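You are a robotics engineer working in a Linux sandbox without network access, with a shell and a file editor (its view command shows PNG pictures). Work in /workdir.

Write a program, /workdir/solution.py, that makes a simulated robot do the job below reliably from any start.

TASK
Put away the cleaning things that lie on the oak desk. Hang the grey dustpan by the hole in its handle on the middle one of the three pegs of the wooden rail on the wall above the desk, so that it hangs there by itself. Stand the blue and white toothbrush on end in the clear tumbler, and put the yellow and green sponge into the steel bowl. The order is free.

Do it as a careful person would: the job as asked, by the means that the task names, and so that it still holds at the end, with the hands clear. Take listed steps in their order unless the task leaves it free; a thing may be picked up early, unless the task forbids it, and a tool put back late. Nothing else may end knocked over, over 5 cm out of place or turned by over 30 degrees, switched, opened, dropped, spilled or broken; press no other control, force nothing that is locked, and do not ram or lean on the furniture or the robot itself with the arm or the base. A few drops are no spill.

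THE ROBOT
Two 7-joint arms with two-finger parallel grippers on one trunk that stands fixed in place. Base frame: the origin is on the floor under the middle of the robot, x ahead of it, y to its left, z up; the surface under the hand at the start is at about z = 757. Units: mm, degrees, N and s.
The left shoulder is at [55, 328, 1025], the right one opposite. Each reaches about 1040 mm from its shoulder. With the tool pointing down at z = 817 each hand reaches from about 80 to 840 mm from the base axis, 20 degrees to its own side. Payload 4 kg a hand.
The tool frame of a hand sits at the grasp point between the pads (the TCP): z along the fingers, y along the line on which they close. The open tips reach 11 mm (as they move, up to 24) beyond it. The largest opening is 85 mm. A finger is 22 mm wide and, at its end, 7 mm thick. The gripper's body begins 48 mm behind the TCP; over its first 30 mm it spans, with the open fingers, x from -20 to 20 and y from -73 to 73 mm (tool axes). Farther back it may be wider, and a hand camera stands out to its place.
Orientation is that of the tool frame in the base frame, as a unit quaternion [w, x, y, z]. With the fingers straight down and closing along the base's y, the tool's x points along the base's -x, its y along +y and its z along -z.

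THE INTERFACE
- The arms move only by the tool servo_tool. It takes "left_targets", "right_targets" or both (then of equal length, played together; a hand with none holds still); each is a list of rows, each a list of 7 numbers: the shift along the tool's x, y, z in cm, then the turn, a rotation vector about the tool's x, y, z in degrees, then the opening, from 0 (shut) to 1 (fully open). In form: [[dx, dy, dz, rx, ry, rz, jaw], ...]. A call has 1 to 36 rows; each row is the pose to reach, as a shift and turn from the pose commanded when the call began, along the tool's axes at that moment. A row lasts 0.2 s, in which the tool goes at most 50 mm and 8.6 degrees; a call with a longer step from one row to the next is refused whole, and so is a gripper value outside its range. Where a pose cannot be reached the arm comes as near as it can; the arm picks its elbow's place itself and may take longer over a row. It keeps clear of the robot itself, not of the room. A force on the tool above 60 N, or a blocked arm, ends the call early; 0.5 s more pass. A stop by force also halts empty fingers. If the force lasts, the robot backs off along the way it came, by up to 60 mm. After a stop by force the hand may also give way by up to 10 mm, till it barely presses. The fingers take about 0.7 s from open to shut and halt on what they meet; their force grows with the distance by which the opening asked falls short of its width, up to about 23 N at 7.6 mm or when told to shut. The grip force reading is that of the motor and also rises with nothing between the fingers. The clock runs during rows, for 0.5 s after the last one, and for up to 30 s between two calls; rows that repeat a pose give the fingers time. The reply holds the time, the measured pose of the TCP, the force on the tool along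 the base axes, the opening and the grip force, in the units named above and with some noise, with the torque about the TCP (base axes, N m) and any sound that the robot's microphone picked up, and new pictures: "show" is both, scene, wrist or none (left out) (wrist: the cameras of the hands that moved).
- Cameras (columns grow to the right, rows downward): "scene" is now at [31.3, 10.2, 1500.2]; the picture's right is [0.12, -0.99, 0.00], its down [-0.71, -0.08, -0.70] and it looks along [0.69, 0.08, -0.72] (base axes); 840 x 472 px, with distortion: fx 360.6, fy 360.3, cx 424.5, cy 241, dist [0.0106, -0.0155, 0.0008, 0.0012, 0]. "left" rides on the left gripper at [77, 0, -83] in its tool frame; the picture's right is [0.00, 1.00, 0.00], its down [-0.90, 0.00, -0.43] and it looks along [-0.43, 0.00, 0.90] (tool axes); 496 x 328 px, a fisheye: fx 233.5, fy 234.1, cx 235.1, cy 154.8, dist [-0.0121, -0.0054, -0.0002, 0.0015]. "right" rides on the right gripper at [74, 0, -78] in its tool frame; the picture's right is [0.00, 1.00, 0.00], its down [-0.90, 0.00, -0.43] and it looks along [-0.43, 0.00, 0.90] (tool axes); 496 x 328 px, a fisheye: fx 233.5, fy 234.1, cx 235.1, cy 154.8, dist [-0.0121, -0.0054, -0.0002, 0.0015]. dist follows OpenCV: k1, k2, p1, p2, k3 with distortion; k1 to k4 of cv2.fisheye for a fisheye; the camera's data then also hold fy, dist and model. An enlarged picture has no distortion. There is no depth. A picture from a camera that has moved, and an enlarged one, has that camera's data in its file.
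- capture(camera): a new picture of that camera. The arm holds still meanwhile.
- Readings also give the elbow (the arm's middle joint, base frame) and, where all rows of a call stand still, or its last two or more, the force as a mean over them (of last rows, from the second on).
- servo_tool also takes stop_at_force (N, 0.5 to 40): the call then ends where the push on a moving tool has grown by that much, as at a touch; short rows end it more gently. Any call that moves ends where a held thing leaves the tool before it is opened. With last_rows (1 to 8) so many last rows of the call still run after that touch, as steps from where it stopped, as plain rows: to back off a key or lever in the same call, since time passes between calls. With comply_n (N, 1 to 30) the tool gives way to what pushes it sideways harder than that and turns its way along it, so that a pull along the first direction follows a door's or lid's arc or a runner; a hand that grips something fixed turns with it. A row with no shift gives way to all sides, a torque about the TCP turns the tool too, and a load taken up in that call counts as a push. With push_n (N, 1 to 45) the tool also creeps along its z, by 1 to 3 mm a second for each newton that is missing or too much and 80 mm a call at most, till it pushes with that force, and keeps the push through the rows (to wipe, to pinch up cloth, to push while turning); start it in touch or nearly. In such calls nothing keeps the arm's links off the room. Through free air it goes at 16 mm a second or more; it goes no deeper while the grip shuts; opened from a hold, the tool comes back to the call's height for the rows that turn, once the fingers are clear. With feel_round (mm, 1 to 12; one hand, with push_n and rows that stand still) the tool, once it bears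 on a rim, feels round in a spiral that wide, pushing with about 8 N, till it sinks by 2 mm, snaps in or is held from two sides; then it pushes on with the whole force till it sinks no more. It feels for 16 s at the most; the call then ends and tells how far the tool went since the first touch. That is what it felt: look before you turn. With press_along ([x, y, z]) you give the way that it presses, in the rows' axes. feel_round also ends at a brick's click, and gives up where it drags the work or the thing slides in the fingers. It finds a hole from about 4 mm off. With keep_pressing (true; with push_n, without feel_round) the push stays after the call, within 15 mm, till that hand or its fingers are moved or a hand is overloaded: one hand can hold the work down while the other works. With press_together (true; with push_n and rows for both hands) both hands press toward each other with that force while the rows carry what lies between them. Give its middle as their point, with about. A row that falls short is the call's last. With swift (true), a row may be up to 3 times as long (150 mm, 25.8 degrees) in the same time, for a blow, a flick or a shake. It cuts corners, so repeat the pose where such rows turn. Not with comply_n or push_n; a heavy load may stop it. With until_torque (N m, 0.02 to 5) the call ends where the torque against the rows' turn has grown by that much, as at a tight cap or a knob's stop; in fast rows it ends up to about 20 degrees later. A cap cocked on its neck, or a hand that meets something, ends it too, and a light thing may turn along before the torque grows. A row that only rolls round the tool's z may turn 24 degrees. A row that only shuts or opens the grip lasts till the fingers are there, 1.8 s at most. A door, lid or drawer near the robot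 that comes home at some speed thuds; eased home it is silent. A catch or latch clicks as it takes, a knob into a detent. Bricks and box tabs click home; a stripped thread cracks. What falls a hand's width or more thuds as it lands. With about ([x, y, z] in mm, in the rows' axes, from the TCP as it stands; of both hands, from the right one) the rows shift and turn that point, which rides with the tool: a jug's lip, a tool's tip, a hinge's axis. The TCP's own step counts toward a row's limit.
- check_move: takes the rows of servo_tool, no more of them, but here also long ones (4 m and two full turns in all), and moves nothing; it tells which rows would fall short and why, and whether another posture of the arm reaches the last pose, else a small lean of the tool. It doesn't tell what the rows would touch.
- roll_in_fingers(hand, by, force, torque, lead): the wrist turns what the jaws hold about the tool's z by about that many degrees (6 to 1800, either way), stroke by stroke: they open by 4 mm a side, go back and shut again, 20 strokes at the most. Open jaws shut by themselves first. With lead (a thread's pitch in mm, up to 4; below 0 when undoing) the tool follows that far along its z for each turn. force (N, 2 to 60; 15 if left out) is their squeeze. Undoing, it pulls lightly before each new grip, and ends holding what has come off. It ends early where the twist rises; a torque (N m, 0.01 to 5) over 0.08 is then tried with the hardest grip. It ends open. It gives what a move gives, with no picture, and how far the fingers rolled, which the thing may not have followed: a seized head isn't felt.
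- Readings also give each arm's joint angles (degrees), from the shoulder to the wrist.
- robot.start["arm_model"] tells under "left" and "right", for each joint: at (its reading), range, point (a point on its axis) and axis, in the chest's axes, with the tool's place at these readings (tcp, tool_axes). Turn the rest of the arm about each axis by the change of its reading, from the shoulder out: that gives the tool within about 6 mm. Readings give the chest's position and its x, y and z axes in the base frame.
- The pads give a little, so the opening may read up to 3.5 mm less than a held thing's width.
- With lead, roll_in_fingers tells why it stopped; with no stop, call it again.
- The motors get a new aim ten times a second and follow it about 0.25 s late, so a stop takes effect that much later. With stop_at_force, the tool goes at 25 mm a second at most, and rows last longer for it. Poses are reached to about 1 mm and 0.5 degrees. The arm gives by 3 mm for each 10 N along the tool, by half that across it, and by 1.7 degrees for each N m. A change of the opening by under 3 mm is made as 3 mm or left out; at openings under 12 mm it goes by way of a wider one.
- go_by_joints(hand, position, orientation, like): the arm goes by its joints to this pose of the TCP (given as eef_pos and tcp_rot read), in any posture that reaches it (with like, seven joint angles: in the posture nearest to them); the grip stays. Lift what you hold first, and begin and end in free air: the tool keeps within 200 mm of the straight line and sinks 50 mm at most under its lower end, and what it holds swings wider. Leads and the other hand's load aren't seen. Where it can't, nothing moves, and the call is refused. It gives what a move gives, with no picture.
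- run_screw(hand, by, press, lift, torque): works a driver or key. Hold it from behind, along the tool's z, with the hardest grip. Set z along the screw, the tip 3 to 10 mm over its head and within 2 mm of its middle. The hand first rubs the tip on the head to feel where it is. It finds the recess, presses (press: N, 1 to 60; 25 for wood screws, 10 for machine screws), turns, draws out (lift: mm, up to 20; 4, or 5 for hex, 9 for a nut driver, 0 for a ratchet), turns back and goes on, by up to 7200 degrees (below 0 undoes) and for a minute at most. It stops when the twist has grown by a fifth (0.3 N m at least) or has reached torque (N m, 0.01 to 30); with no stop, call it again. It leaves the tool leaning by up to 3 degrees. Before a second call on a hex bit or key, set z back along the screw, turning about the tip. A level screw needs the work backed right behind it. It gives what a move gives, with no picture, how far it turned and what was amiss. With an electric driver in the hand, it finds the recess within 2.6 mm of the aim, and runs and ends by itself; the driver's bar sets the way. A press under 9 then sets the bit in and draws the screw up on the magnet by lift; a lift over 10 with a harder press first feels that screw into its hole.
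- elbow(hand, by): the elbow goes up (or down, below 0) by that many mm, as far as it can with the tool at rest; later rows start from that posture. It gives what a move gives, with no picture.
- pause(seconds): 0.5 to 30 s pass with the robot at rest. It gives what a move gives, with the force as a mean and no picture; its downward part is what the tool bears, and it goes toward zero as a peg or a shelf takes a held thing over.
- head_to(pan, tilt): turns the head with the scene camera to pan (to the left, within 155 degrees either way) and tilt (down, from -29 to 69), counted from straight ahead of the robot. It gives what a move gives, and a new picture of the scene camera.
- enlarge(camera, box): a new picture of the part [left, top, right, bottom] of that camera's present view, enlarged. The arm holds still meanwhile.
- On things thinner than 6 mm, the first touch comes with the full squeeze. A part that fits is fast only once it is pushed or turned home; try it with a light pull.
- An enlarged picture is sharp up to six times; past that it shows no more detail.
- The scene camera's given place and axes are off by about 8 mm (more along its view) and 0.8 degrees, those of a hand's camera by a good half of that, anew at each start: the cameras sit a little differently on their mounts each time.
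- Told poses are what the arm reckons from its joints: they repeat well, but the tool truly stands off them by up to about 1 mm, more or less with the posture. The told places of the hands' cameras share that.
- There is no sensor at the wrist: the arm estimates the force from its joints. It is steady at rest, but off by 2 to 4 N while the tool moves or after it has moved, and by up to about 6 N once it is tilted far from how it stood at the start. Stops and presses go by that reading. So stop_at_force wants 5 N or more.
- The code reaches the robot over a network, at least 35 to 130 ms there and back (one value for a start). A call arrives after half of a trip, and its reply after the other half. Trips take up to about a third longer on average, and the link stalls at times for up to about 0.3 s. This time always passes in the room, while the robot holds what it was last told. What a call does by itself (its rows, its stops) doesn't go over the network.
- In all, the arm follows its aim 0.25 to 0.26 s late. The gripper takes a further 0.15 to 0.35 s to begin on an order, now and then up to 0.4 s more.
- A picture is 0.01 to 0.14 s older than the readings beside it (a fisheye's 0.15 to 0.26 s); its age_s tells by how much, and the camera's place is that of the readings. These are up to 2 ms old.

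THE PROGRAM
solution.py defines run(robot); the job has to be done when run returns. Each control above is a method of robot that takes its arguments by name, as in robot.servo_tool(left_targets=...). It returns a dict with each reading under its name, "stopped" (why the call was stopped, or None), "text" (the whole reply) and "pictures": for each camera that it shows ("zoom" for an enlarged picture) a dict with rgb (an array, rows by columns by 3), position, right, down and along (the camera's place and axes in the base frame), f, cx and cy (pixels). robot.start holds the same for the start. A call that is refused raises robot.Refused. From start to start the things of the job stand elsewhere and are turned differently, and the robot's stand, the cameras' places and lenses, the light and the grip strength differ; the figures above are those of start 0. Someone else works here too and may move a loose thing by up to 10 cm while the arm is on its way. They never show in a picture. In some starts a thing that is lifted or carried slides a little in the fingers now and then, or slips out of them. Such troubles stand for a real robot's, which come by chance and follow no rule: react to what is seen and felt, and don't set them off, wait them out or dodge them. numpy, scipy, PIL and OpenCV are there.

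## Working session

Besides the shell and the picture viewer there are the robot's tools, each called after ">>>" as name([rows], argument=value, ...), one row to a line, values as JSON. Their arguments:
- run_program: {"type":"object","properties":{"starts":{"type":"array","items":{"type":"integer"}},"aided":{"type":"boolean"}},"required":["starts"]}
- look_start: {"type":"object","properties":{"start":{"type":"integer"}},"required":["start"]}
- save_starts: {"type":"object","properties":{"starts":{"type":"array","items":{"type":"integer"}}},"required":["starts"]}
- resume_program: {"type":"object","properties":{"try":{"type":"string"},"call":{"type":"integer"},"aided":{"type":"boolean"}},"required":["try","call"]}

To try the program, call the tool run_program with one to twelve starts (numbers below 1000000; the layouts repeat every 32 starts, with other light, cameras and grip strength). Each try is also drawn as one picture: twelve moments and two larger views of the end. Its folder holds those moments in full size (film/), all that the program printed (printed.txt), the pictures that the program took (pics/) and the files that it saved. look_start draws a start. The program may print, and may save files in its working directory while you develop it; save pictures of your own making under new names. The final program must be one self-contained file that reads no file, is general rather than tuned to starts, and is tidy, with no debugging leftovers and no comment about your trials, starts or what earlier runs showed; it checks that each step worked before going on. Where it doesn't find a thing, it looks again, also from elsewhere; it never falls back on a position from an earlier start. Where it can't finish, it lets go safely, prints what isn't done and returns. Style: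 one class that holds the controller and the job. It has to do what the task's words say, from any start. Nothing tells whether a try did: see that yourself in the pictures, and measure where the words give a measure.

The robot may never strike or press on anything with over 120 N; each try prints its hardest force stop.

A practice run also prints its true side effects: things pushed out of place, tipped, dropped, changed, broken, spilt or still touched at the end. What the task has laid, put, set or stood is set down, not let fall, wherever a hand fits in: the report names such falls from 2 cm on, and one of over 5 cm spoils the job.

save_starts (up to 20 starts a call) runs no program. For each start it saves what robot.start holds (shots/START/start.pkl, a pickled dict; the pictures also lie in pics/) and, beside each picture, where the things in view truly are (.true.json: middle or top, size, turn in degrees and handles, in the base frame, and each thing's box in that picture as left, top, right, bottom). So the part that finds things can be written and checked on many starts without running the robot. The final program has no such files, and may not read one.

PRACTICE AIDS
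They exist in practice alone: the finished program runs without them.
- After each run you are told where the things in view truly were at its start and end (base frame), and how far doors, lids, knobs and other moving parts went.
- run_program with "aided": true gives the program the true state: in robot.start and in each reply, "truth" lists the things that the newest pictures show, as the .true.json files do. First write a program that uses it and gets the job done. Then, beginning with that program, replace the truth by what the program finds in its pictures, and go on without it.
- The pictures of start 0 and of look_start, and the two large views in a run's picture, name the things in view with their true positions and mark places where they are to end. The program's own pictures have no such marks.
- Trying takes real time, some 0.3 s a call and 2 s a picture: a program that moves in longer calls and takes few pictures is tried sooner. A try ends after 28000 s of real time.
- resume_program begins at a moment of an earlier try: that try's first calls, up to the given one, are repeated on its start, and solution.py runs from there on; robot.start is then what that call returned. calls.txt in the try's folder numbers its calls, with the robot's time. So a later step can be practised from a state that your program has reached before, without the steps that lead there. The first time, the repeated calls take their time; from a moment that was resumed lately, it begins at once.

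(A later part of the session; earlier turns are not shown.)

```bash
cd /workdir && cat src/12_pictures.py
```

```text
# ---------------------------------------------------------------------- pictures

def make_view(picture, oak=None, shift=0.0):
    """A picture as log brightness, redness and blueness, counted from the desk's if `oak` is given."""
    logs = np.log(cv2.GaussianBlur(np.asarray(picture["rgb"], np.float32), (0, 0), 0.8) + 4)
    tint = np.dstack([logs.mean(axis=2), logs[..., 0] - logs[..., 1], logs[..., 2] - logs[..., 1]])
    if oak is not None:
        tint[..., 1:] -= oak
        desk = np.abs(tint[..., 1:]).max(axis=2) < 0.04
        tint[..., 0] -= np.median(tint[desk, 0] if desk.mean() > 0.02 else tint[..., 0])
    k = picture.get("dist", np.zeros(5))
    if picture.get("model") == "fisheye":
        angles = np.linspace(0, 1.07, 400)
        radii = angles * np.polyval([k[3], k[2], k[1], k[0], 1], angles ** 2)
    else:
        angles = np.linspace(0, 0.98, 400)
        radii = np.tan(angles) * np.polyval([k[4], k[1], k[0], 1], np.tan(angles) ** 2)
    return View(tint, np.array(picture["position"]) + shift, np.array([picture[n] for n in ("right", "down", "along")]),
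                np.array([picture["f"], picture.get("fy", picture["f"])]), np.array([picture["cx"], picture["cy"]]),
                angles, radii)


def project(view, points):
    """The pixels at which the points show; far out of the picture for those beyond the lens's field."""
    local = (points - view.eye) @ view.axes.T
    off = np.linalg.norm(local[..., :2], axis=-1, keepdims=True) + 1e-9
    radius = np.interp(np.arctan2(off, local[..., 2:]), view.angles, view.radii, right=9.0)
    return view.centre + view.focus * local[..., :2] / off * radius


def sight(view, pixel):
    """The direction in which a pixel looks."""
    flat = (pixel - view.centre) / view.focus
    radius = np.linalg.norm(flat) + 1e-9
    angle = np.interp(radius, view.radii, view.angles)
    return np.r_[flat / radius * np.sin(angle), np.cos(angle)] @ view.axes


def sample(view, points):
    """Brightness, redness and blueness at a grid of points; NaN where the picture doesn't show them."""
    pixels = project(view, points).astype(np.float32)
    return np.moveaxis(cv2.remap(view.tint, pixels, None, cv2.INTER_LINEAR, borderValue=(np.nan,) * 3), -1, 0)


def make_chart(view, middle, reach, scale, height):
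    corner, level = middle - reach, DESK + height
    xs, ys = np.meshgrid(*(np.arange(low, high, scale) for low, high in zip(corner, middle + reach)))
    return Chart(*sample(view, np.dstack([xs, ys, np.full_like(xs, level)])), corner, scale, view.eye, level)


def chart_middle(chart):
    return chart.corner + chart.scale * (np.array(chart.light.shape[::-1]) // 2)


def chart_pixels(chart, points):
    """Where points at any height show in a chart."""
    stretch = (chart.eye[2] - chart.level) / np.maximum(chart.eye[2] - points[:, 2:], 10)
    return (chart.eye[:2] + (points[:, :2] - chart.eye[:2]) * stretch - chart.corner) / chart.scale


def outline(chart, solids, thing, line=0.0):
    """The outline of convex solids in a chart: filled, or as a line so many mm wide."""
    mask = np.zeros(chart.light.shape, np.float32)
    for solid in solids:
        hull = cv2.convexHull(np.round(chart_pixels(chart, placed(solid, thing)) * 16).astype(np.int32))
        if line:
            cv2.polylines(mask, [hull], True, 1, max(1, round(line / chart.scale)), shift=4)
        else:
            cv2.fillConvexPoly(mask, hull, 1, shift=4)
    return mask


def fringe(mask, pixels):
    size = 2 * round(pixels) + 1
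    return cv2.dilate(mask, cv2.getStructuringElement(cv2.MORPH_ELLIPSE, (size, size))) - mask


def evidence(*tests, unknown=False):
    """From -1 to 1: how well each cell passes all the tests (passed above 0); 0 where that can't be told."""
    return np.where(unknown, 0, np.nan_to_num(np.clip(np.minimum.reduce(tests), -1, 1))).astype(np.float32)


def greyness(chart):
    return evidence((chart.blue - 0.07) / 0.04, (chart.red + 0.17) / 0.05, (0.36 - chart.blue) / 0.05,
                    unknown=chart.light < -0.7)


def sponginess(chart):
    return evidence((-chart.red - chart.blue - 0.3) / 0.1, (0.05 - chart.blue) / 0.05, unknown=chart.light < -1.6)


def dark_lines(chart, width):
    """How much darker each cell is than what lies on both sides of it."""
    size = 2 * round(width / chart.scale) + 1
    light = np.nan_to_num(chart.light, nan=-9)
    closed = cv2.morphologyEx(light, cv2.MORPH_CLOSE, cv2.getStructuringElement(cv2.MORPH_ELLIPSE, (size, size)))
    return closed - chart.light


def match(chart, parts, headings, margin, tries=3):
    """Fit a thing to a chart: (quality up to 1, thing). Its parts are (evidence, solids, line width)."""
    rows, columns = chart.light.shape
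    best, best_heading = np.full((rows, columns), -np.inf), np.zeros((rows, columns))
    for heading in headings:
        total = 0
        for signs, solids, line in parts:
            mask = outline(chart, solids, Thing(chart_middle(chart), heading), line)
            around = fringe(mask, margin / chart.scale)
            kernel = mask / mask.sum() - 0.6 * around / around.sum()
            left, top, width, height = cv2.boundingRect(np.uint8(kernel != 0))
            reach = np.abs([[left - columns // 2, top - rows // 2],
                            [left + width - 1 - columns // 2, top + height - 1 - rows // 2]]).max(axis=0)
            kernel = cv2.getRectSubPix(kernel, (2 * reach + 1).tolist(), (columns // 2, rows // 2))
            total = total + cv2.filter2D(signs, -1, kernel, borderType=cv2.BORDER_CONSTANT)
        best_heading[total > best] = heading
        best = np.maximum(best, total)
    peaks = np.argwhere(best == ndimage.maximum_filter(best, round(60 / chart.scale)))
    fits = []
    for row, column in sorted(peaks, key=lambda peak: -best[tuple(peak)])[:tries]:
        first = Thing(chart.corner + chart.scale * np.array([column, row]), best_heading[row, column])
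        thing = settle(chart, parts, first, len(headings) > 1)
        shares = [agreement(chart, part, thing, margin) for part in parts]
        fits.append((min(shares[0], np.mean(shares)), thing))
    return max(fits, key=lambda fit: fit[0])


def settle(chart, parts, thing, turning):
    """Shift and turn a thing by ever smaller steps till its outline takes in the most evidence."""
    def score(trial):
        return sum(np.vdot(signs, outline(chart, solids, trial, line)) for signs, solids, line in parts)

    span = np.vstack([solid for _, solids, _ in parts for solid in solids])[:, 0]
    moves = [((1, 0), 0), ((0, 1), 0)] + [((0, 0), 1), ((0, -span.mean() / 100), 1)] * turning
    high = score(thing)
    for step in chart.scale * np.array([4, 2, 1, 0.5]):
        for _ in range(12):
            trials = [Thing(thing.xy + size * turn(Z, thing.heading)[:2, :2] @ shift,
                            thing.heading + np.degrees(size / 100) * spin)
                      for shift, spin in moves for size in (-step, step)]
            scores = [score(trial) for trial in trials]
            if max(scores) <= high:
                break
            high, thing = max(scores), trials[np.argmax(scores)]
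    return thing._replace(heading=wrap(thing.heading))


def agreement(chart, part, thing, margin):
    """The share of a part's outline that looks right, less the share of its surroundings that looks the same."""
    signs, solids, line = part
    mask = outline(chart, solids, thing, line)
    near = mask + fringe(mask, 1)
    around = fringe(near, margin / chart.scale)
    known, right = signs != 0, signs > 0
    whole = outline(chart, solids, thing._replace(xy=chart_middle(chart)), line).sum()
    return (mask[right].sum() / max(mask[known].sum(), 0.5 * whole)
            - around[right].sum() / max(around[known].sum(), 1))


def find_sponge(view, middle, reach, scale):
    chart = make_chart(view, middle, reach, scale, 30)
    signs = sponginess(chart)
    fits = []
    for size, bias in zip(SPONGE_SIZES, (0, -0.04)):
        solids = [block(*[(-side / 2, side / 2) for side in size[:2]], (0, size[2]))]
        quality, thing = match(chart, [(signs, solids, 0)], range(0, 180, 15), 10)
        inside = outline(chart, solids, thing) > 0.5
        yellow = np.mean((chart.blue[inside] < -0.35) & (chart.red[inside] > -0.15))
        white = np.mean(greyness(chart)[fringe(np.float32(inside), 25 / scale) + inside > 0] > 0)
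        fits.append((quality + bias + min(yellow, 0.05) - 0.3 * white, thing._replace(size=size)))
    return max(fits, key=lambda fit: fit[0])


def find_toothbrush(view, middle, reach, scale):
    chart = make_chart(view, middle, reach, scale, 7)
    blue = evidence((chart.blue + 0.5 * chart.red - 0.24) / 0.05, unknown=chart.light < -1.5)
    white = evidence((chart.blue - 0.05) / 0.04, (0.3 - chart.blue) / 0.05, (chart.light + 0.3) / 0.1,
                     unknown=chart.light < -1.0)
    whites = [rod(0, BRUSH_BLUE[0], 10, 5), rod(BRUSH_BLUE[1], BRUSH_HEAD, 8, 6), rod(BRUSH_HEAD, BRUSH_LENGTH, 13, 9)]
    return match(chart, [(blue, [rod(*BRUSH_BLUE, 11, 5)], 0), (white, whites, 0)], range(0, 360, 6), 8)


def find_dustpan(view, middle, reach, scale):
    chart = make_chart(view, middle, reach, scale, 45)
    signs = np.where(chart.light > 0.75, -1, greyness(chart))
    return match(chart, [(signs, [PAN_BODY], 0), (signs, [PAN_HANDLE], 0)], range(0, 360, 6), 12)


def find_tumbler(view, middle, reach, scale):
    chart = make_chart(view, middle, reach, scale, TUMBLER_HEIGHT)
    signs = evidence((dark_lines(chart, 4.5) - 0.06) / 0.05, unknown=chart.light < -1.3)
    return match(chart, [(signs, [hoop(TUMBLER_RADIUS, TUMBLER_HEIGHT)], 1.0)], [0], 7, tries=5)


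def find_bowl(view, middle, reach, scale):
    chart = make_chart(view, middle, reach, scale, BOWL_HEIGHT)
    signs = np.where(sponginess(chart) > 0, 0, greyness(chart))
    return match(chart, [(signs, [hoop(BOWL_RADIUS, BOWL_HEIGHT)], 0)], [0], 10)


def mount_error(view, pose, opening):
    """How far a hand camera sits off its told place, in the tool's axes, from the edges of the open pads."""
    half, tip = opening / 2, tip_reach(opening)
    edges = ([((x, half, tip), (0, -0.7, 0.7)) for x in np.linspace(-9, 9, 8)]
             + [((-11, half, tip - back), (-0.9, -0.5, 0)) for back in np.linspace(3, 22, 8)]
             + [((11, half + out, tip), (0.7, 0, 0.7)) for out in np.linspace(1, 6, 6)])
    points, outward = np.moveaxis(np.vstack([edges, np.multiply(edges, (1, -1, 1))]), 1, 0)
    error = np.zeros(3)
    for step, reach in ((1.0, 12), (0.25, 5)):
        trials = error + step * block(*[range(-reach, reach + 1)] * 3)
        outside, inside = (sample(view, pose[0] + (points + side * outward - trials[:, None]) @ pose[1].T)[0]
                           for side in (1, -1))
        error = trials[np.argmax(np.clip(np.nan_to_num(outside - inside), -0.2, 0.6).mean(axis=1))]
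    return error
```

```bash
cd /workdir && cat src/20_motion.py
```

```text
    # ------------------------------------------------------------------ moving the arms

    def call(self, control, **arguments):
        try:
            reply = getattr(self.robot, control)(**arguments)
        except self.robot.Refused as refusal:
            raise RuntimeError(f"{control} was refused: {refusal}") from refusal
        self.state.update(reply)
        return reply

    def pose(self, hand):
        w, x, y, z = self.state[hand + "_tcp_rot"]
        return np.array(self.state[hand + "_eef_pos"], float), Rotation.from_quat([x, y, z, w]).as_matrix()

    def joints(self, hand):
        return np.array(self.state[hand + "_joint angles"], float)

    def width(self, hand):
        return self.state[hand + "_width"]

    def set_jaws(self, hand, opening):
        self.opening[hand] = opening
        self.call("servo_tool", **{hand + "_targets": [[0, 0, 0, 0, 0, 0, opening / FULL_OPENING]]})

    def glide(self, hand, *poses, step=25.0, spin=5.0, touch=None):
        """Go straight through the poses, easing in and out. With `touch` (N): True if it met something."""
        keys = [self.pose(hand), *poses]
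        turns = [Rotation.from_matrix(a[1].T @ b[1]).as_rotvec() for a, b in zip(keys, keys[1:])]
        lengths = [max(np.linalg.norm(b[0] - a[0]) / step, np.degrees(np.linalg.norm(t)) / spin, 1e-6)
                   for a, b, t in zip(keys, keys[1:], turns)]
        pace = np.ones(int(np.ceil(sum(lengths))) + 2)
        pace[[0, -1]] = 0.5
        marks = np.interp(np.cumsum(pace) / pace.sum(), np.cumsum([0, *lengths]) / sum(lengths), range(len(keys)))
        path = []
        for mark in marks:
            i = min(int(mark), len(turns) - 1)
            path.append((keys[i][0] + (mark - i) * (keys[i + 1][0] - keys[i][0]),
                         keys[i][1] @ Rotation.from_rotvec((mark - i) * turns[i]).as_matrix()))
        guard = {} if touch is None else {"stop_at_force": touch}
        for first in range(0, len(path), 36):
            here, axes = self.pose(hand)
            rows = [[*(axes.T @ (p - here) / 10), *Rotation.from_matrix(axes.T @ r).as_rotvec(degrees=True),
                     self.opening[hand] / FULL_OPENING] for p, r in path[first:first + 36]]
            stopped = self.call("servo_tool", **{hand + "_targets": np.round(rows, 4).tolist()}, **guard)["stopped"]
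            if stopped and touch is not None and "blocked" not in stopped:
                return True
            if stopped:
                raise RuntimeError(stopped)
        if np.linalg.norm(self.pose(hand)[0] - poses[-1][0]) > 8:
            raise RuntimeError(f"the {hand} hand fell short of its aim")
        return False

    def swing(self, hand, joints, pose=None):
        """Go by the joints, in pieces short enough that each keeps close to a straight line."""
        start = self.joints(hand)
        track = np.array([self.forward(hand, q)[0][0] for q in np.linspace(start, joints, 11)])
        bulge = np.linalg.norm(track - np.linspace(track[0], track[-1], 11), axis=1).max()
        if bulge > 150 or track[:, 2].min() < min(track[0, 2], track[-1, 2]) - 30:
            self.swing(hand, (start + joints) / 2)
            self.swing(hand, joints, pose)
            return
        position, axes = pose or self.forward(hand, joints)[0]
        x, y, z, w = Rotation.from_matrix(axes).as_quat().tolist()
        reply = self.call("go_by_joints", hand=hand, position=position.tolist(), orientation=[w, x, y, z],
                          like=joints.tolist())
        if reply["stopped"]:
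            raise RuntimeError(reply["stopped"])

    def travel(self, hand, pose, joints):
        """Bring the empty hand to a pose by the shortest of a few ways that keeps clear of everything."""
        start = self.joints(hand)
        ways = [[start, joints]]
        for lift in (80, 160, 260):
            up_from, up_to = self.lifted(hand, start, lift), self.lifted(hand, joints, lift)
            ways += [[start, up_from, joints], [start, up_to, joints], [start, up_from, up_to, joints]]
        for tuck in (start, joints, (start + joints) / 2):
            ways.append([start, self.lifted(hand, start, 160), np.r_[tuck[0], 5, 0, 100, tuck[4:]],
                         self.lifted(hand, joints, 160), joints])
        needed = min(40.0, *(self.room_at(hand, q) - 3 for q in (start, joints)))
        for way in ways:
            legs = [np.linspace(a, b, int(np.abs(b - a).max() / 5) + 2) for a, b in zip(way, way[1:])]
            if all(self.room_at(hand, q) >= needed for leg in legs for q in leg):
                for stop in way[1:-1]:
                    self.swing(hand, stop)
                self.swing(hand, joints, pose)
                return
        raise RuntimeError(f"no clear way for the {hand} hand")

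    def rest(self, hand):
        """Take the hand up and to its own side, out of the view and out of the other's way."""
        position, axes = self.pose(hand)
        if np.linalg.norm(position - REST[hand]) < 10 and axes[2, 2] < -0.99 and self.joints(hand)[1] > -10:
            return
        plans = [self.plan(hand, [(REST[hand], aim(-Z, towards(h)))]) for h in (-150, -90, -30, 30, 90, 150)]
        joints = min((p for p in plans if p), key=lambda p: p[0])[1][0]
        self.travel(hand, self.forward(hand, joints)[0], joints)

    # ------------------------------------------------------------------ kinematics and clearance

    @staticmethod
    def forward(hand, joints):
        """The tool's pose, the elbow and the wrist at these joint angles."""
        q = joints * SENSE[hand]
        upper, fore, tool = Rotation.from_euler(
            "ZYZ", [[q[0], q[1], q[2]], [0, q[3], q[4]], [0, q[5], q[6] + 180]], degrees=True).as_matrix()
        elbow = SHOULDER[hand] + UPPER_ARM * upper[:, 2]
        wrist = elbow + FOREARM * (upper @ fore)[:, 2]
        axes = upper @ fore @ tool
        return (wrist + HAND * axes[:, 2], axes), elbow, wrist

    @staticmethod
    def solve(hand, pose, swivel, flipped):
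        """Joint angles for a pose, the elbow `swivel` degrees off its highest place; None out of reach."""
        wrist = pose[0] - HAND * pose[1][:, 2] - SHOULDER[hand]
        span = np.linalg.norm(wrist)
        if not 260 < span < UPPER_ARM + FOREARM - 5:
            return None
        line = wrist / span
        along = (UPPER_ARM ** 2 - FOREARM ** 2 + span ** 2) / (2 * span)
        elbow = along * line + np.sqrt(UPPER_ARM ** 2 - along ** 2) * turn(line, swivel) @ unit(Z - line[2] * line)
        pan, pitch = heading_of(elbow), np.degrees(np.arccos(elbow[2] / UPPER_ARM))
        if np.dot(elbow[:2], wrist[:2]) < 0:
            pan, pitch = wrap(pan + 180), -pitch
        upper = turn(Z, pan) @ turn(Y, pitch)
        fore = upper.T @ (wrist - elbow) / FOREARM
        twist, bend = heading_of(fore), np.degrees(np.arccos(fore[2]))
        rest = (upper @ turn(Z, twist) @ turn(Y, bend)).T @ pose[1] @ turn(Z, 180)
        sign = -1 if flipped else 1
        return SENSE[hand] * np.array([
            pan, pitch, twist, bend, heading_of(sign * rest[:, 2]),
            sign * np.degrees(np.arccos(np.clip(rest[2, 2], -1, 1))), heading_of(sign * rest[2] * [-1, 1, 0])])

    def plan(self, hand, poses, flips=(False, True), swivels=(0, -15, 15, -28, 28)):
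        """(cost, joint angles) of the best posture that carries through all the poses, or None."""
        plans = []
        outward = np.sign(SHOULDER[hand][1])
        for flipped in flips:
            for swivel in swivels:
                track = [self.solve(hand, pose, swivel, flipped) for pose in poses]
                if any(q is None for q in track):
                    return None
                track = np.array(track)
                margin = np.minimum(track - self.limits[:, 0], self.limits[:, 1] - track).min()
                if margin < 6 or np.abs(np.diff(track, axis=0)).max(initial=0) > 120:
                    continue
                arms = [self.forward(hand, q)[1:] for q in track]
                if any(outward * e[1] > max(outward * w[1], abs(SHOULDER[hand][1])) + 50 for e, w in arms):
                    continue
                change = np.abs(track[0] - self.joints(hand))
                plans.append((change.max() + change[5] + 2 * abs(swivel) + 4 * max(0, 20 - margin), track))
        return min(plans, key=lambda p: p[0], default=None)

    def lifted(self, hand, joints, by):
        """The like posture with the tool as much as `by` higher, as far as the arm reaches."""
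        pose = self.forward(hand, joints)[0]
        for lift in np.arange(by, 0, -20):
            options = [self.solve(hand, raised(pose, lift), swivel, joints[5] < 0) for swivel in range(-30, 31, 10)]
            options = [q for q in options if q is not None and (q > self.limits[:, 0] + 3).all()
                       and (q < self.limits[:, 1] - 3).all() and np.abs(q - joints).max() < 70]
            if options:
                return min(options, key=lambda q: np.linalg.norm(q - joints))
        return joints

    @staticmethod
    def hand_points(opening):
        """Points on the outside of the fingers, gripper, hand camera and wrist, in the tool frame."""
        half, tip = opening / 2, tip_reach(opening)
        knuckle = 63 + 10 * opening / FULL_OPENING
        slabs = [(11, half, half + 8, tip), (11, half, half + 10, tip - 18), (11, half, half + 20, tip - 37),
                 (20, half / 2, half + 30, -35), (20, 20, knuckle, -50), (20, 20, knuckle, -78)]
        points = [(x, side * y, z) for width, inner, outer, z in slabs for side in (-1, 1)
                  for x in (-width, 0, width) for y in (inner, (inner + outer) / 2, outer)]
        points += [towards(h) * (42 if z > -140 else 50) + z * Z
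                   for z in range(-80, -361, -35) for h in range(0, 360, 30)]
        points += [(x, y, z) for x in (55, 75, 97) for y in (-18, 18) for z in (-66, -102)]
        points += [(x, y, z) for x in (60, 95) for y in (-48, 0, 48) for z in (-140, -178)]
        return np.array(points, float)

    def obstacles(self, skip=()):
        """The known things as upright prisms: (middle, heading, half sizes, corner radius, height)."""
        shapes = {
            "sponge": [(0, SPONGE_SIZE[:2] / 2, 0, SPONGE_SIZE[2])],
            "bowl": [(0, (0, 0), BOWL_RADIUS, BOWL_HEIGHT)],
            "tumbler": [(0, (0, 0), TUMBLER_RADIUS + 1, TUMBLER_HEIGHT)],
            "standing brush": [(45, (45, 0), 22, 180)],
            "dustpan": [((PAN_BACK + PAN_LIP) / 2, ((PAN_LIP - PAN_BACK) / 2, PAN_HALF), 0, PAN_HEIGHT),
                        (PAN_BACK / 2, (PAN_BACK / 2, 0), HANDLE_WIDTH / 2 + 2, PAN_HEIGHT)]}
        return [(xy + ahead * towards(heading)[:2], heading, half, radius, height)
                for name, (xy, heading) in self.things.items() if name not in skip
                for ahead, half, radius, height in shapes.get(name, [])]

    def room(self, points, skip=()):
        """The least distance from the points to the known things and to the wall ahead."""
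        least = self.wall - points[:, 0].max()
        for middle, heading, half, radius, height in self.obstacles(skip):
            local = np.abs((points[:, :2] - middle) @ turn(Z, heading)[:2, :2]) - half
            beside = np.linalg.norm(np.maximum(local, 0), axis=1) + np.minimum(local.max(axis=1), 0) - radius
            over = points[:, 2] - DESK - height
            least = min(least, np.where((beside > 0) & (over > 0), np.hypot(beside, over),
                                        np.maximum(beside, over)).min())
        return least

    def hand_room(self, poses, opening, skip=()):
        shape = self.hand_points(opening)
        return self.room(np.vstack([position + shape @ axes.T for position, axes in poses]), skip)

    def room_at(self, hand, joints):
        """Clearance in passing: also from low clutter, and from tall things and the wall at the desk's right end."""
        (position, axes), elbow, wrist = self.forward(hand, joints)
        points = position + self.hand_points(self.opening[hand]) @ axes.T
        over_corner = np.maximum(points[:, 1] + 300, points[:, 2] - DESK - 290).min()
        side_wall = min(points[:, 1].min(), elbow[1] - 50, wrist[1] - 50) + 500
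        return min(self.room(points), points[:, 2].min() - DESK - 60, over_corner, side_wall)
```

```bash
cd /workdir && cat dev/t3.py dev/t4.py dev/off.py dev/h1.py dev/mont.py
```

```text
def run(robot):
    j=Tidier(robot)
    np.set_printoptions(precision=1,suppress=True,linewidth=170)
    def T(n):
        for t in j.state['truth']:
            if t['name']==n: return t
    def S(n):
        t=T(n); print('   ',None if t is None else [t.get(k) for k in ('centre','yaw','tilt','foot_top_z')])
    def say(h,tag=''):
        p,R=j.pose(h); print(tag,'t',j.state['time_s'],p,'q',np.round(j.joints(h)),'w',j.width(h),j.state[h+'_grasp_force'],'F',j.state[h+'_wrist_force'],(j.state['stopped'] or '')[:60])
    cap=lambda c: j.call('capture',camera=c)
    j.rest('right'); j.rest('left'); j.call('head_to',pan=5,tilt=52)
    h='left'
    for attempt in range(3):
      try:
        j.set_jaws(h,85)
        for rep in range(2):
            t=T('toothbrush'); b=towards(t['yaw']); c=np.array(t['centre'])
            g=(above_desk(c+b*20,26),aim(-Z,b)); hov=raised(g,60)
            pl=j.plan(h,[hov,g])
            j.travel(h,hov,pl[1][0]); v=cap(h)
        j.set_jaws(h,22)
        j.glide(h,raised(g,-8),touch=8); say(h,'touch')
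        j.glide(h,raised(j.pose(h),1.8)); j.set_jaws(h,0); say(h,'grip'); cap(h); S('toothbrush')
        j.glide(h,raised(g,30),step=10); cap(h); S('toothbrush')
        j.glide(h,raised(g,200),step=15); say(h,'lift'); cap(h); S('toothbrush')
        cap('scene'); tu=np.array(T('tumbler')['centre'])
        R=aim([0,-np.cos(.3),-np.sin(.3)],Z); foot=np.array([-115,0,20.])
        def at(f): return (f-R@foot,R)
        top=at(above_desk(tu+[0,0,0],115)); bot=at(above_desk(tu+[0,12,0],0))
        pl=j.plan(h,[top,bot])
        j.swing(h,pl[1][0],top); say(h,'over'); cap(h); cap('scene'); S('toothbrush')
        j.glide(h,at(above_desk(tu+[0,0,0],80)))
        print(j.glide(h,bot,touch=5)); say(h,'bottom'); cap(h); cap('scene'); S('toothbrush')
        break
      except RuntimeError as e:
        print('!!',e); say(h); cap('scene'); S('toothbrush')
    j.set_jaws(h,35); cap(h); S('toothbrush')
    p,R=j.pose(h); j.glide(h,(p-60*R[:,2]+20*Z,R)); cap(h); j.rest(h); cap('scene'); S('toothbrush')
    h='right'
    for rep in range(2):
        t=T('sponge'); c=np.array(t['centre']); k=np.array(t['corners'])[:,:2]; e=max((k[1]-k[0],k[2]-k[1]),key=np.linalg.norm)
        opts=[]
        for a in (0,180):
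            g=(above_desk(c,24),aim(-Z,towards(heading_of(e)+a))); pl=j.plan(h,[raised(g,70),g])
            if pl: opts.append((pl[0],g,pl[1]))
        _,g,q=min(opts,key=lambda o:o[0]); j.travel(h,raised(g,170),j.lifted(h,q[0],100)); j.glide(h,raised(g,70)); cap(h)
    print(j.glide(h,g,touch=8)); say(h,'down'); cap(h)
    for w in (55,50,45): j.set_jaws(h,w); say(h,'grip')
    cap(h); j.glide(h,raised(g,220)); say(h,'lift'); cap(h); S('sponge')
    cap('scene'); bo=np.array(T('steel mixing bowl')['centre']); o=(above_desk(bo,164),g[1])
    j.glide(h,raised(o,80),o); say(h,'bowl'); cap(h)
    print(j.glide(h,raised(o,-145),touch=6)); say(h,'down'); cap(h); S('sponge')
    j.set_jaws(h,75); j.glide(h,o); cap(h); S('sponge'); j.rest(h); cap('scene')
def run(robot):
    j=Tidier(robot)
    np.set_printoptions(precision=1,suppress=True,linewidth=170)
    def T(n):
        for t in j.state['truth']:
            if t['name']==n: return t
    def S(n):
        t=T(n); print('   ',None if t is None else [t.get(k) for k in ('centre','yaw','tilt','foot_top_z','handles')])
    def say(h,tag=''):
        p,R=j.pose(h); print(tag,'t',j.state['time_s'],p,'q',np.round(j.joints(h)),'el',j.state[h+'_elbow'],'w',j.width(h),j.state[h+'_grasp_force'],'F',j.state[h+'_wrist_force'],(j.state['stopped'] or '')[:60])
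    cap=lambda c: j.call('capture',camera=c)
    j.rest('right'); j.rest('left'); j.call('head_to',pan=-12,tilt=20); top=np.array(T('middle peg')['top']); tip=top+[-34,0,-2]; j.wall=top[0]+50
    j.call('head_to',pan=5,tilt=52)
    def pan():
        t=T('dustpan'); b=towards(t['yaw']); return np.array(t['centre'])-82*b,t['yaw']
    def take(h,flips):
        j.set_jaws(h,85)
        for rep in range(2):
            c,hd=pan(); g=(above_desk(c,48),aim(-Z,-towards(hd))); pl=j.plan(h,[raised(g,60),g],flips,(-30,) if h=='right' else (0,15,-15))
            if rep==0: j.travel(h,raised(g,60),pl[1][0])
            else: j.glide(h,raised(g,60))
            cap(h); say(h,'hover')
        j.set_jaws(h,50); j.glide(h,g,touch=8); cap(h); j.set_jaws(h,0); say(h,'grip'); cap(h); S('dustpan'); return g,hd
    c,hd=pan()
    if np.linalg.norm(c[:2]-[60,-329])>690:
        g,hd=take('left',(False,)); to=above_desk([520,min(c[1],180)],49)
        print(j.glide('left',(to,aim(-Z,-X)),touch=12)); say('left','dragged'); cap('left'); S('dustpan')
        j.set_jaws('left',60); j.glide('left',raised(j.pose('left'),90)); j.rest('left'); cap('scene')
    H=lambda yaw,p: aim(towards(yaw)*np.cos(np.radians(p))-Z*np.sin(np.radians(p)),Z)
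    R=H(0,7); at=lambda s,dy=0,dz=0:(tip+R@np.array([-77+dz,dy,s]),R)
    h='right'; p=at(-120,40,30); pl=j.plan(h,[p],(True,),(-15,)); j.travel(h,p,pl[1][0]); say(h,'rail'); cap(h)
    j.glide(h,at(-60,-30,20)); cap(h); j.call('enlarge',camera=h,box=[220,0,380,160]); j.glide(h,at(-60)); cap(h); j.call('enlarge',camera=h,box=[195,10,275,90])
    j.glide(h,at(-120)); cap('scene')
    g,hd=take(h,(True,)); b=towards(hd)
    P=lambda f:(above_desk(g[0],122*np.sin(np.radians(f))+48*np.cos(np.radians(f))+min(3,f/3)),turn(b,f)@g[1])
    j.glide(h,*[P(f) for f in range(5,31,5)],spin=3); say(h,'roll30'); S('dustpan')
    j.glide(h,*[P(f) for f in range(35,66,5)],spin=3); say(h,'roll65'); cap(h); S('dustpan')
    j.glide(h,(above_desk(g[0],230),turn(b,72)@g[1]),(above_desk(g[0]+[20,0,0],330),H(hd+80,15))); say(h,'hang'); cap('scene'); S('dustpan')
    j.glide(h,(np.array([700,g[0][1]-40,1170.]),H(45,10)),at(-80,20,-10)); say(h,'front'); cap(h); cap('scene'); S('dustpan')
    j.glide(h,at(-50,0,-25)); cap(h)
    j.glide(h,at(-50)); cap(h); j.call('enlarge',camera=h,box=[195,10,275,90])
    j.glide(h,at(-25)); say(h,'near'); cap(h); j.call('enlarge',camera=h,box=[195,10,275,90]); S('dustpan')
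import pickle,types,sys,glob,json,numpy as np,cv2
np.set_printoptions(precision=1,suppress=True,linewidth=190)
def module(parts=None):
    ns={}
    src=''.join(open(f).read() for f in (parts or sorted(glob.glob('/workdir/src/[0-8]*.py'))))
    exec(compile(src,'sol','exec'),ns); return types.SimpleNamespace(**ns)
def job(S,k=0):
    r=types.SimpleNamespace(start=pickle.load(open(f'/workdir/shots/{k}/start.pkl','rb')),Refused=Exception); return S.Tidier(r)
def load(path):
    c=json.load(open(path[:-4]+'.json'));c={k:(np.array(v) if isinstance(v,list) else v) for k,v in c.items()};c['rgb']=cv2.imread(path)[...,::-1].copy();return c
from v4 import *
from mont import mont
def vw(run,f,cam='right'):
    p=f'../runs/{run}/pics/'; c=ld(p+f+'.png'); c0=ld(p+f'000_{cam}.png'); e=S.mount_error(S.make_view(c0),pose_of(c0,cam),85.2); pose=pose_of(c,cam)
    return c,S.make_view(c,oak_of(c0),pose[1]@e),pose
if __name__=='__main__':
  ims=[]
  for run,f in (('011_start7','031_right'),('011_start7','046_right'),('011_start7','047_zoom'),('011_start6','050_right'),('011_start6','065_right'),('011_start6','066_zoom')):
    c,v,pose=vw(run,f); s=0.125; ys,xs=np.meshgrid(np.arange(-18,18,s),np.arange(98,0,-s)); P=pose[0]+np.dstack([xs,ys,np.full_like(xs,-0.5)])@pose[1].T
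    uv=S.project(v,P).astype(np.float32); im=cv2.remap(c['rgb'][...,::-1].copy(),uv,None,cv2.INTER_CUBIC)
    for x in range(0,98,5):
        r=int((98-x)/s); cv2.line(im,(0,r),(10,r),(0,0,255)); cv2.putText(im,str(x),(12,r+4),0,0.4,(0,0,255))
        for y in (-10,0,10): cv2.circle(im,(int((y+18)/s),r),1,(0,255,255),-1)
    ims.append(im)
    L=S.sample(v,P); g=np.sqrt(sum(cv2.Sobel(cv2.GaussianBlur(np.nan_to_num(l),(0,0),2),-1,1,0)**2 for l in L))
    out=[]
    for x in (87,85,83,81,79,77,75,70,65,60,50,40,30,20):
        r=int((98-x)/s); row=g[r-2:r+3].mean(0); lo=0 if x>80 else 8; Y=ys[0]
        a=Y[np.argmax(row*((Y<-lo)&(Y>-14)))]; b=Y[np.argmax(row*((Y>lo)&(Y<14)))]; out.append('%d:%.1f(%.1f)'%(x,(b-a)/2,(a+b)/2))
    print(run,f,pose[1].T@(v.eye-pose[0]),*out)
  mont(ims,6,'v.png',None,1.3)
import sys,cv2,numpy as np
def mont(files,cols,out,w=None,gain=1.0):
    ims=[cv2.imread(f) if isinstance(f,str) else f for f in files]
    if w: ims=[cv2.resize(i,(w,int(i.shape[0]*w/i.shape[1])),interpolation=cv2.INTER_AREA if w<i.shape[1] else cv2.INTER_CUBIC) for i in ims]
    H=max(i.shape[0] for i in ims);W=max(i.shape[1] for i in ims)
    rows=(len(ims)+cols-1)//cols
    M=np.zeros((rows*H,cols*W,3),np.uint8)
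    for k,i in enumerate(ims):
        r,c=divmod(k,cols); M[r*H:r*H+i.shape[0],c*W:c*W+i.shape[1]]=np.clip(i.astype(float)*gain,0,255)
    cv2.imwrite(out,M)
if __name__=='__main__':
    mont(sys.argv[4:],int(sys.argv[1]),'/workdir/dev/v.png',int(sys.argv[2]) or None,float(sys.argv[3]))
```

```bash
cd /workdir && cat dev/v1.py dev/v4.py && head -c 2500 dev/truth.txt && ls runs/011_start7/pics && cat runs/011_start7/printed.txt | cut -c1-260 && cat runs/011_start7/pics/011_zoom.json
```

```text
from off import *
import time
S=module(); names={'sponge':'sponge','toothbrush':'toothbrush','dustpan':'dustpan','tumbler':'tumbler','bowl':'steel mixing bowl'}
def oak_of(c):
    ch=S.make_chart(S.make_view(c),np.array([590,50.]),np.array([310,400.]),10,0); ok=ch.light>np.log(30); return np.array([np.median(ch.red[ok]),np.median(ch.blue[ok])])
def true(T,n):
    for t in T:
        if t['name']==names[n]:
            c=np.array(t['centre'][:2]); y=t.get('yaw',0)
            if n=='sponge':
                k=np.array(t['corners'])[:,:2]; y=S.heading_of(max((k[1]-k[0],k[2]-k[1]),key=np.linalg.norm))
            return c-S.towards(y)[:2]*{'dustpan':157,'toothbrush':95}.get(n,0),y
if __name__=='__main__':
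  which=sys.argv[1].split(',') if len(sys.argv)>1 else names
  for k in range(32):
    c=load(f'../shots/{k}/pics/000_scene.png'); T=json.load(open(f'../shots/{k}/pics/000_scene.true.json')); T=T if isinstance(T,list) else T['things']
    v=S.make_view(c,oak_of(c)); s='%2d'%k
    for n in which:
        t0=time.time(); q,t=getattr(S,'find_'+n)(v,S.DESK_MIDDLE,S.DESK_REACH,{'tumbler':1.5,'toothbrush':2.5}.get(n,3.)); xy,y=true(T,n)
        dy=S.wrap(t.heading-y,180 if n=='sponge' else 360) if n not in('tumbler','bowl') else 0
        s+=' | %s %.2f %4.0f %4.0f %4.0f%s %.1fs'%(n[:3],q,*(t.xy-xy),dy,'E' if t.size and t.size[2]>40 else '',time.time()-t0)
    print(s,flush=True)
from v1 import *
import os
MOUNT={}
def pose_of(c,hand):
    # tool pose from the camera's told data and the start's
    d=os.path.dirname(c['path']); k=int(d.split('start')[-1].split('/')[0])%32 if 'runs' in d else int(d.split('/')[-2])
    j=job(S,k); p,R=j.pose(hand); c0=j.state['pictures'][hand]; A0=np.array([c0[n] for n in('right','down','along')]).T; A=np.array([c[n] for n in('right','down','along')]).T
    Q=A@A0.T@R; return c['position']-Q@(R.T@(np.array(c0['position'])-p)),Q
def ld(p): c=load(p); c['path']=p; return c
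if __name__=='__main__':
  E={'left':[],'right':[]}
  for k in range(32):
    for h in E:
        j=job(S,k); t0=time.time(); E[h].append(S.mount_error(S.make_view(j.state['pictures'][h]),j.pose(h),j.width(h)))
  print(time.time()-t0)
  for h in E: e=np.array(E[h]); print(h,e.mean(0),e.std(0),np.abs(e).max(0)); print(e.T)
  for run,fs in (('009_start6',['000_left','008_left','000_right','043_right','049_right']),('011_start7',['000_right','008_right','022_right']),('008_start2',['000_left','006_left'])):
    for f in fs:
        c=ld(f'../runs/{run}/pics/{f}.png'); print(run,f,S.mount_error(S.make_view(c),pose_of(c,f[4:]),85.1))
  def go(run,items):
    for f,n,xy,y in items:
        p=f'../runs/{run}/pics/'; c=ld(p+f+'.png'); c0=ld(p+'000_'+f[4:]+'.png'); e=S.mount_error(S.make_view(c0),pose_of(c0,f[4:]),85.2)
        xy=np.array(xy,float)-S.towards(y)[:2]*{'dustpan':157,'toothbrush':95}.get(n,0); out=[]
        for sh in (0,pose_of(c,f[4:])[1]@e):
            v=S.make_view(c,oak_of(c0),sh); q,t=getattr(S,'find_'+n)(v,xy+S.towards(y)[:2]*{'dustpan':100,'toothbrush':95}.get(n,0),np.array([1,1.])*{'dustpan':260,'bowl':260}.get(n,200),{'bowl':2,'dustpan':1.5}.get(n,1))
            out+=['%.2f'%q,(t.xy-xy)@S.turn([0,0,1],y)[:2,:2],'%.1f'%S.wrap(t.heading-y)]
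        print(run,f,n,*out)
  go('009_start6',[('008_left','toothbrush',(450,450),-49),('016_left','toothbrush',(450,450),-49),('043_right','sponge',(452,152),107.6),('049_right','sponge',(452,152),107.6),('059_right','bowl',(400,-230),0),('065_right','bowl',(400,-230),0)])
  go('008_start2',[(f,'toothbrush',(384,370),-106) for f in('006_left','015_left')])
  go('009_start1',[(os.path.basename(f)[:-4],'toothbrush',(490,394),56) for f in sorted(glob.glob('../runs/009_start1/pics/*left.png'))[1:4]])
  go('011_start7',[(f,'dustpan',(642,100),0) for f in('022_right','028_right','031_right')])
0 [6.6, 45.8] [373.7, 335.9, 1129.6] [373.4, -335.0, 1129.1] [0.1, -0.1, 1024.9]
    dustpan {'centre': [642.0, 200.0, 789.0], 'size': [343.0, 245.0, 64.0], 'yaw': 0.0, 'foot_top_z': [757.0, 821.0], 'handles': [[523.0, 200.0, 806.0]]}
    middle peg {'top': [932.0, -150.0, 1226.0], 'size': [12.0, 68.0], 'yaw': -90.0}
    toothbrush {'centre': [396.0, 265.0, 765.0], 'size': [190.0, 15.0, 17.0], 'yaw': 118.0, 'foot_top_z': [757.0, 774.0], 'handles': [[414.0, 232.0, 761.0]]}
    tumbler {'centre': [489.0, -1.0, 803.0], 'size': [80.0, 78.0, 92.0], 'yaw': -45.0, 'foot_top_z': [757.0, 849.0]}
    sponge {'centre': [369.0, 46.0, 773.0], 'corners': [[398.0, 1.0, 774.0], [399.0, 90.0, 786.0], [340.0, 91.0, 760.0], [339.0, 2.0, 760.0]], 'top_z': 789.0}
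    steel mixing bowl {'centre': [350.0, -230.0, 807.0], 'size': [240.0, 236.0, 100.0], 'yaw': -90.0, 'foot_top_z': [757.0, 857.0]}
    other [('surface spray bottle', [450.0, -435.0, 892.0]), ('soap dispenser', [290.0, -430.0, 825.0]), ('tail comb', [295.0, 430.0, 759.0]), ('comb', [280.0, 180.0, 759.0])]
1 [-1.1, 46.3] [374.1, 335.3, 1129.6] [373.2, -336.1, 1128.7] [-0.0, -0.0, 1024.8]
    dustpan {'centre': [692.0, 150.0, 789.0], 'size': [343.0, 245.0, 64.0], 'yaw': 0.0, 'foot_top_z': [757.0, 821.0], 'handles': [[573.0, 150.0, 806.0]]}
    middle peg {'top': [982.0, -200.0, 1226.0], 'size': [12.0, 68.0], 'yaw': -90.0}
    toothbrush {'centre': [490.0, 394.0, 765.0], 'size': [190.0, 15.0, 17.0], 'yaw': 56.0, 'foot_top_z': [757.0, 774.0], 'handles': [[469.0, 362.0, 761.0]]}
    tumbler {'centre': [510.0, -97.0, 803.0], 'size': [80.0, 78.0, 92.0], 'yaw': 10.0, 'foot_top_z': [757.0, 849.0]}
    sponge {'centre': [420.0, 70.0, 773.0], 'corners': [[450.0, 25.0, 760.0], [450.0, 115.0, 760.0], [390.0, 115.0, 760.0], [390.0, 25.0, 786.0]], 'top_z': 789.0}
    steel mixing bowl {'centre': [400.0, -280.0, 807.0], 'size': [240.0, 236.0, 100.0], 'yaw': -90.0, 'foot_top_z': [757.0, 857.0]}
    other [('surface spray bottle', [500.0, -485.0, 892.0]), ('soap dispenser', [340.0, -480.0, 825.0]), ('tail comb', [345.0, 380.0, 759.0]), ('comb', [330.0, 130.0, 759.0]), ('nail brush', [340.0, -70.0, 774.0])]
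2 [-1.5, 46.8] [373.9, 335.5, 1129.8] [498.9, -335.6, 1129.5] [-0.1, -0.0, 1024.8]
    dustpan {'centre': [642.0, 200.0, 789.0], 'size': [343.0, 245.0, 64.0], 'yaw': 0.0, 'foot_top_z': [757.0, 821.0], 'handles': [[523.0, 200.0, 806.0]]}
    middle peg {'top': [932.0, -150.0, 1226.0], 'size': [12.0, 68.0], 'yaw': -90.0}
    toothbrus000_left.json
000_left.png
000_right.json
000_right.png
000_scene.json
000_scene.png
003_scene.json
003_scene.png
004_scene.json
004_scene.png
008_right.json
008_right.png
010_right.json
010_right.png
011_zoom.json
011_zoom.png
013_right.json
013_right.png
014_zoom.json
014_zoom.png
017_scene.json
017_scene.png
022_right.json
022_right.png
025_right.json
025_right.png
028_right.json
028_right.png
031_right.json
031_right.png
035_right.json
035_right.png
038_scene.json
038_scene.png
041_right.json
041_right.png
042_scene.json
042_scene.png
044_right.json
044_right.png
046_right.json
046_right.png
047_zoom.json
047_zoom.png
049_right.json
049_right.png
050_zoom.json
050_zoom.png
rail t 18.4 [ 773.3 -290.  1191.8] q [ 29.  23.  32. 106.   5. -29. -16.] el [211.0, -253.0, 1410.1] w 85.0 0.0 F [3.9, 3.5, 4.4] 
hover t 34.1 [560.5  99.9 865. ] q [ 53.  60.  36.  48. 149. -80. -26.] el [286.9, -43.1, 1233.0] w 85.0 0.0 F [0.5, 0.3, 2.4] 
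hover t 35.4 [559.5 100.  864.5] q [ 53.  60.  36.  48. 149. -80. -27.] el [284.0, -40.9, 1233.0] w 85.0 0.0 F [0.8, -0.6, 2.8] 
grip t 42.0 [560.   99.7 805.6] q [ 53.  63.  36.  52. 147. -73. -25.] el [291.0, -30.9, 1210.0] w 21.8 20.0 F [-0.5, 0.5, 2.5] 
    [[642.0, 100.0, 789.0], 0.0, 0, [757.0, 821.0], [[524.0, 101.0, 806.0]]]
roll30 t 45.5 [560.2 100.  862.6] q [ 39.  48.  19.  77. 127. -53.   4.] el [309.0, -135.9, 1303.8] w 21.8 19.8 F [0.2, -0.4, -0.9] 
    [[643.0, 110.0, 847.0], 0.0, 30, [757.0, 937.0], [[524.0, 100.0, 863.0]]]
roll65 t 48.9 [559.5 100.3 890.4] q [ 15.  54.  -3.  91.  94. -58.  49.] el [388.0, -250.1, 1275.0] w 21.4 19.9 F [-0.9, -2.7, 1.1] 
    [[642.0, 117.0, 883.0], 0.0, 65, [757.0, 1008.0], [[524.0, 101.0, 891.0]]]
hang t 54.6 [ 580.   100.  1087.5] q [ 12.  36.  -6.  94.  87. -57. -52.] el [302.1, -284.9, 1366.1] w 21.4 20.1 F [0.0, -0.4, -0.2] 
    [[580.0, 97.0, 1004.0], -99.0, 76, [829.0, 1179.0], [[582.0, 109.0, 1123.0]]]
front t 60.0 [ 809.1 -269.8 1146.4] q [ 26.  31.  28. 102.   0. -32. -14.] el [260.0, -236.8, 1382.9] w 21.4 20.1 F [2.4, 1.8, 3.1] 
    [[817.0, -269.0, 1063.0], 180.0, 83, [889.0, 1237.0], [[814.0, -269.0, 1183.0]]]
near t 65.0 [ 864.  -249.1 1149.9] q [ 27.  38.  28.  90.  -3. -27. -14.] el [294.0, -220.0, 1357.1] w 21.4 19.7 F [3.1, 3.6, 3.3] 
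    [[873.0, -250.0, 1067.0], -177.0, 84, [892.0, 1241.0], [[868.0, -249.0, 1187.0]]]
{"position": [757.1, -219.0, 1260.6], "right": [-0.0008, -1.0, -0.001], "down": [-0.5367, 0.0012, -0.8437], "along": [0.8437, -0.0001, -0.5367], "f": 505.3, "cx": 40.6, "cy": 482.8, "age_s": 0.209}
```

```bash
cd /workdir && p=runs/011_start7/pics; python3 dev/mont.py 3 600 1.2 $p/003_scene.png $p/008_right.png $p/010_right.png $p/011_zoom.png $p/013_right.png $p/014_zoom.png $p/041_right.png $p/046_right.png $p/050_zoom.png
```

```text
(no output)
```

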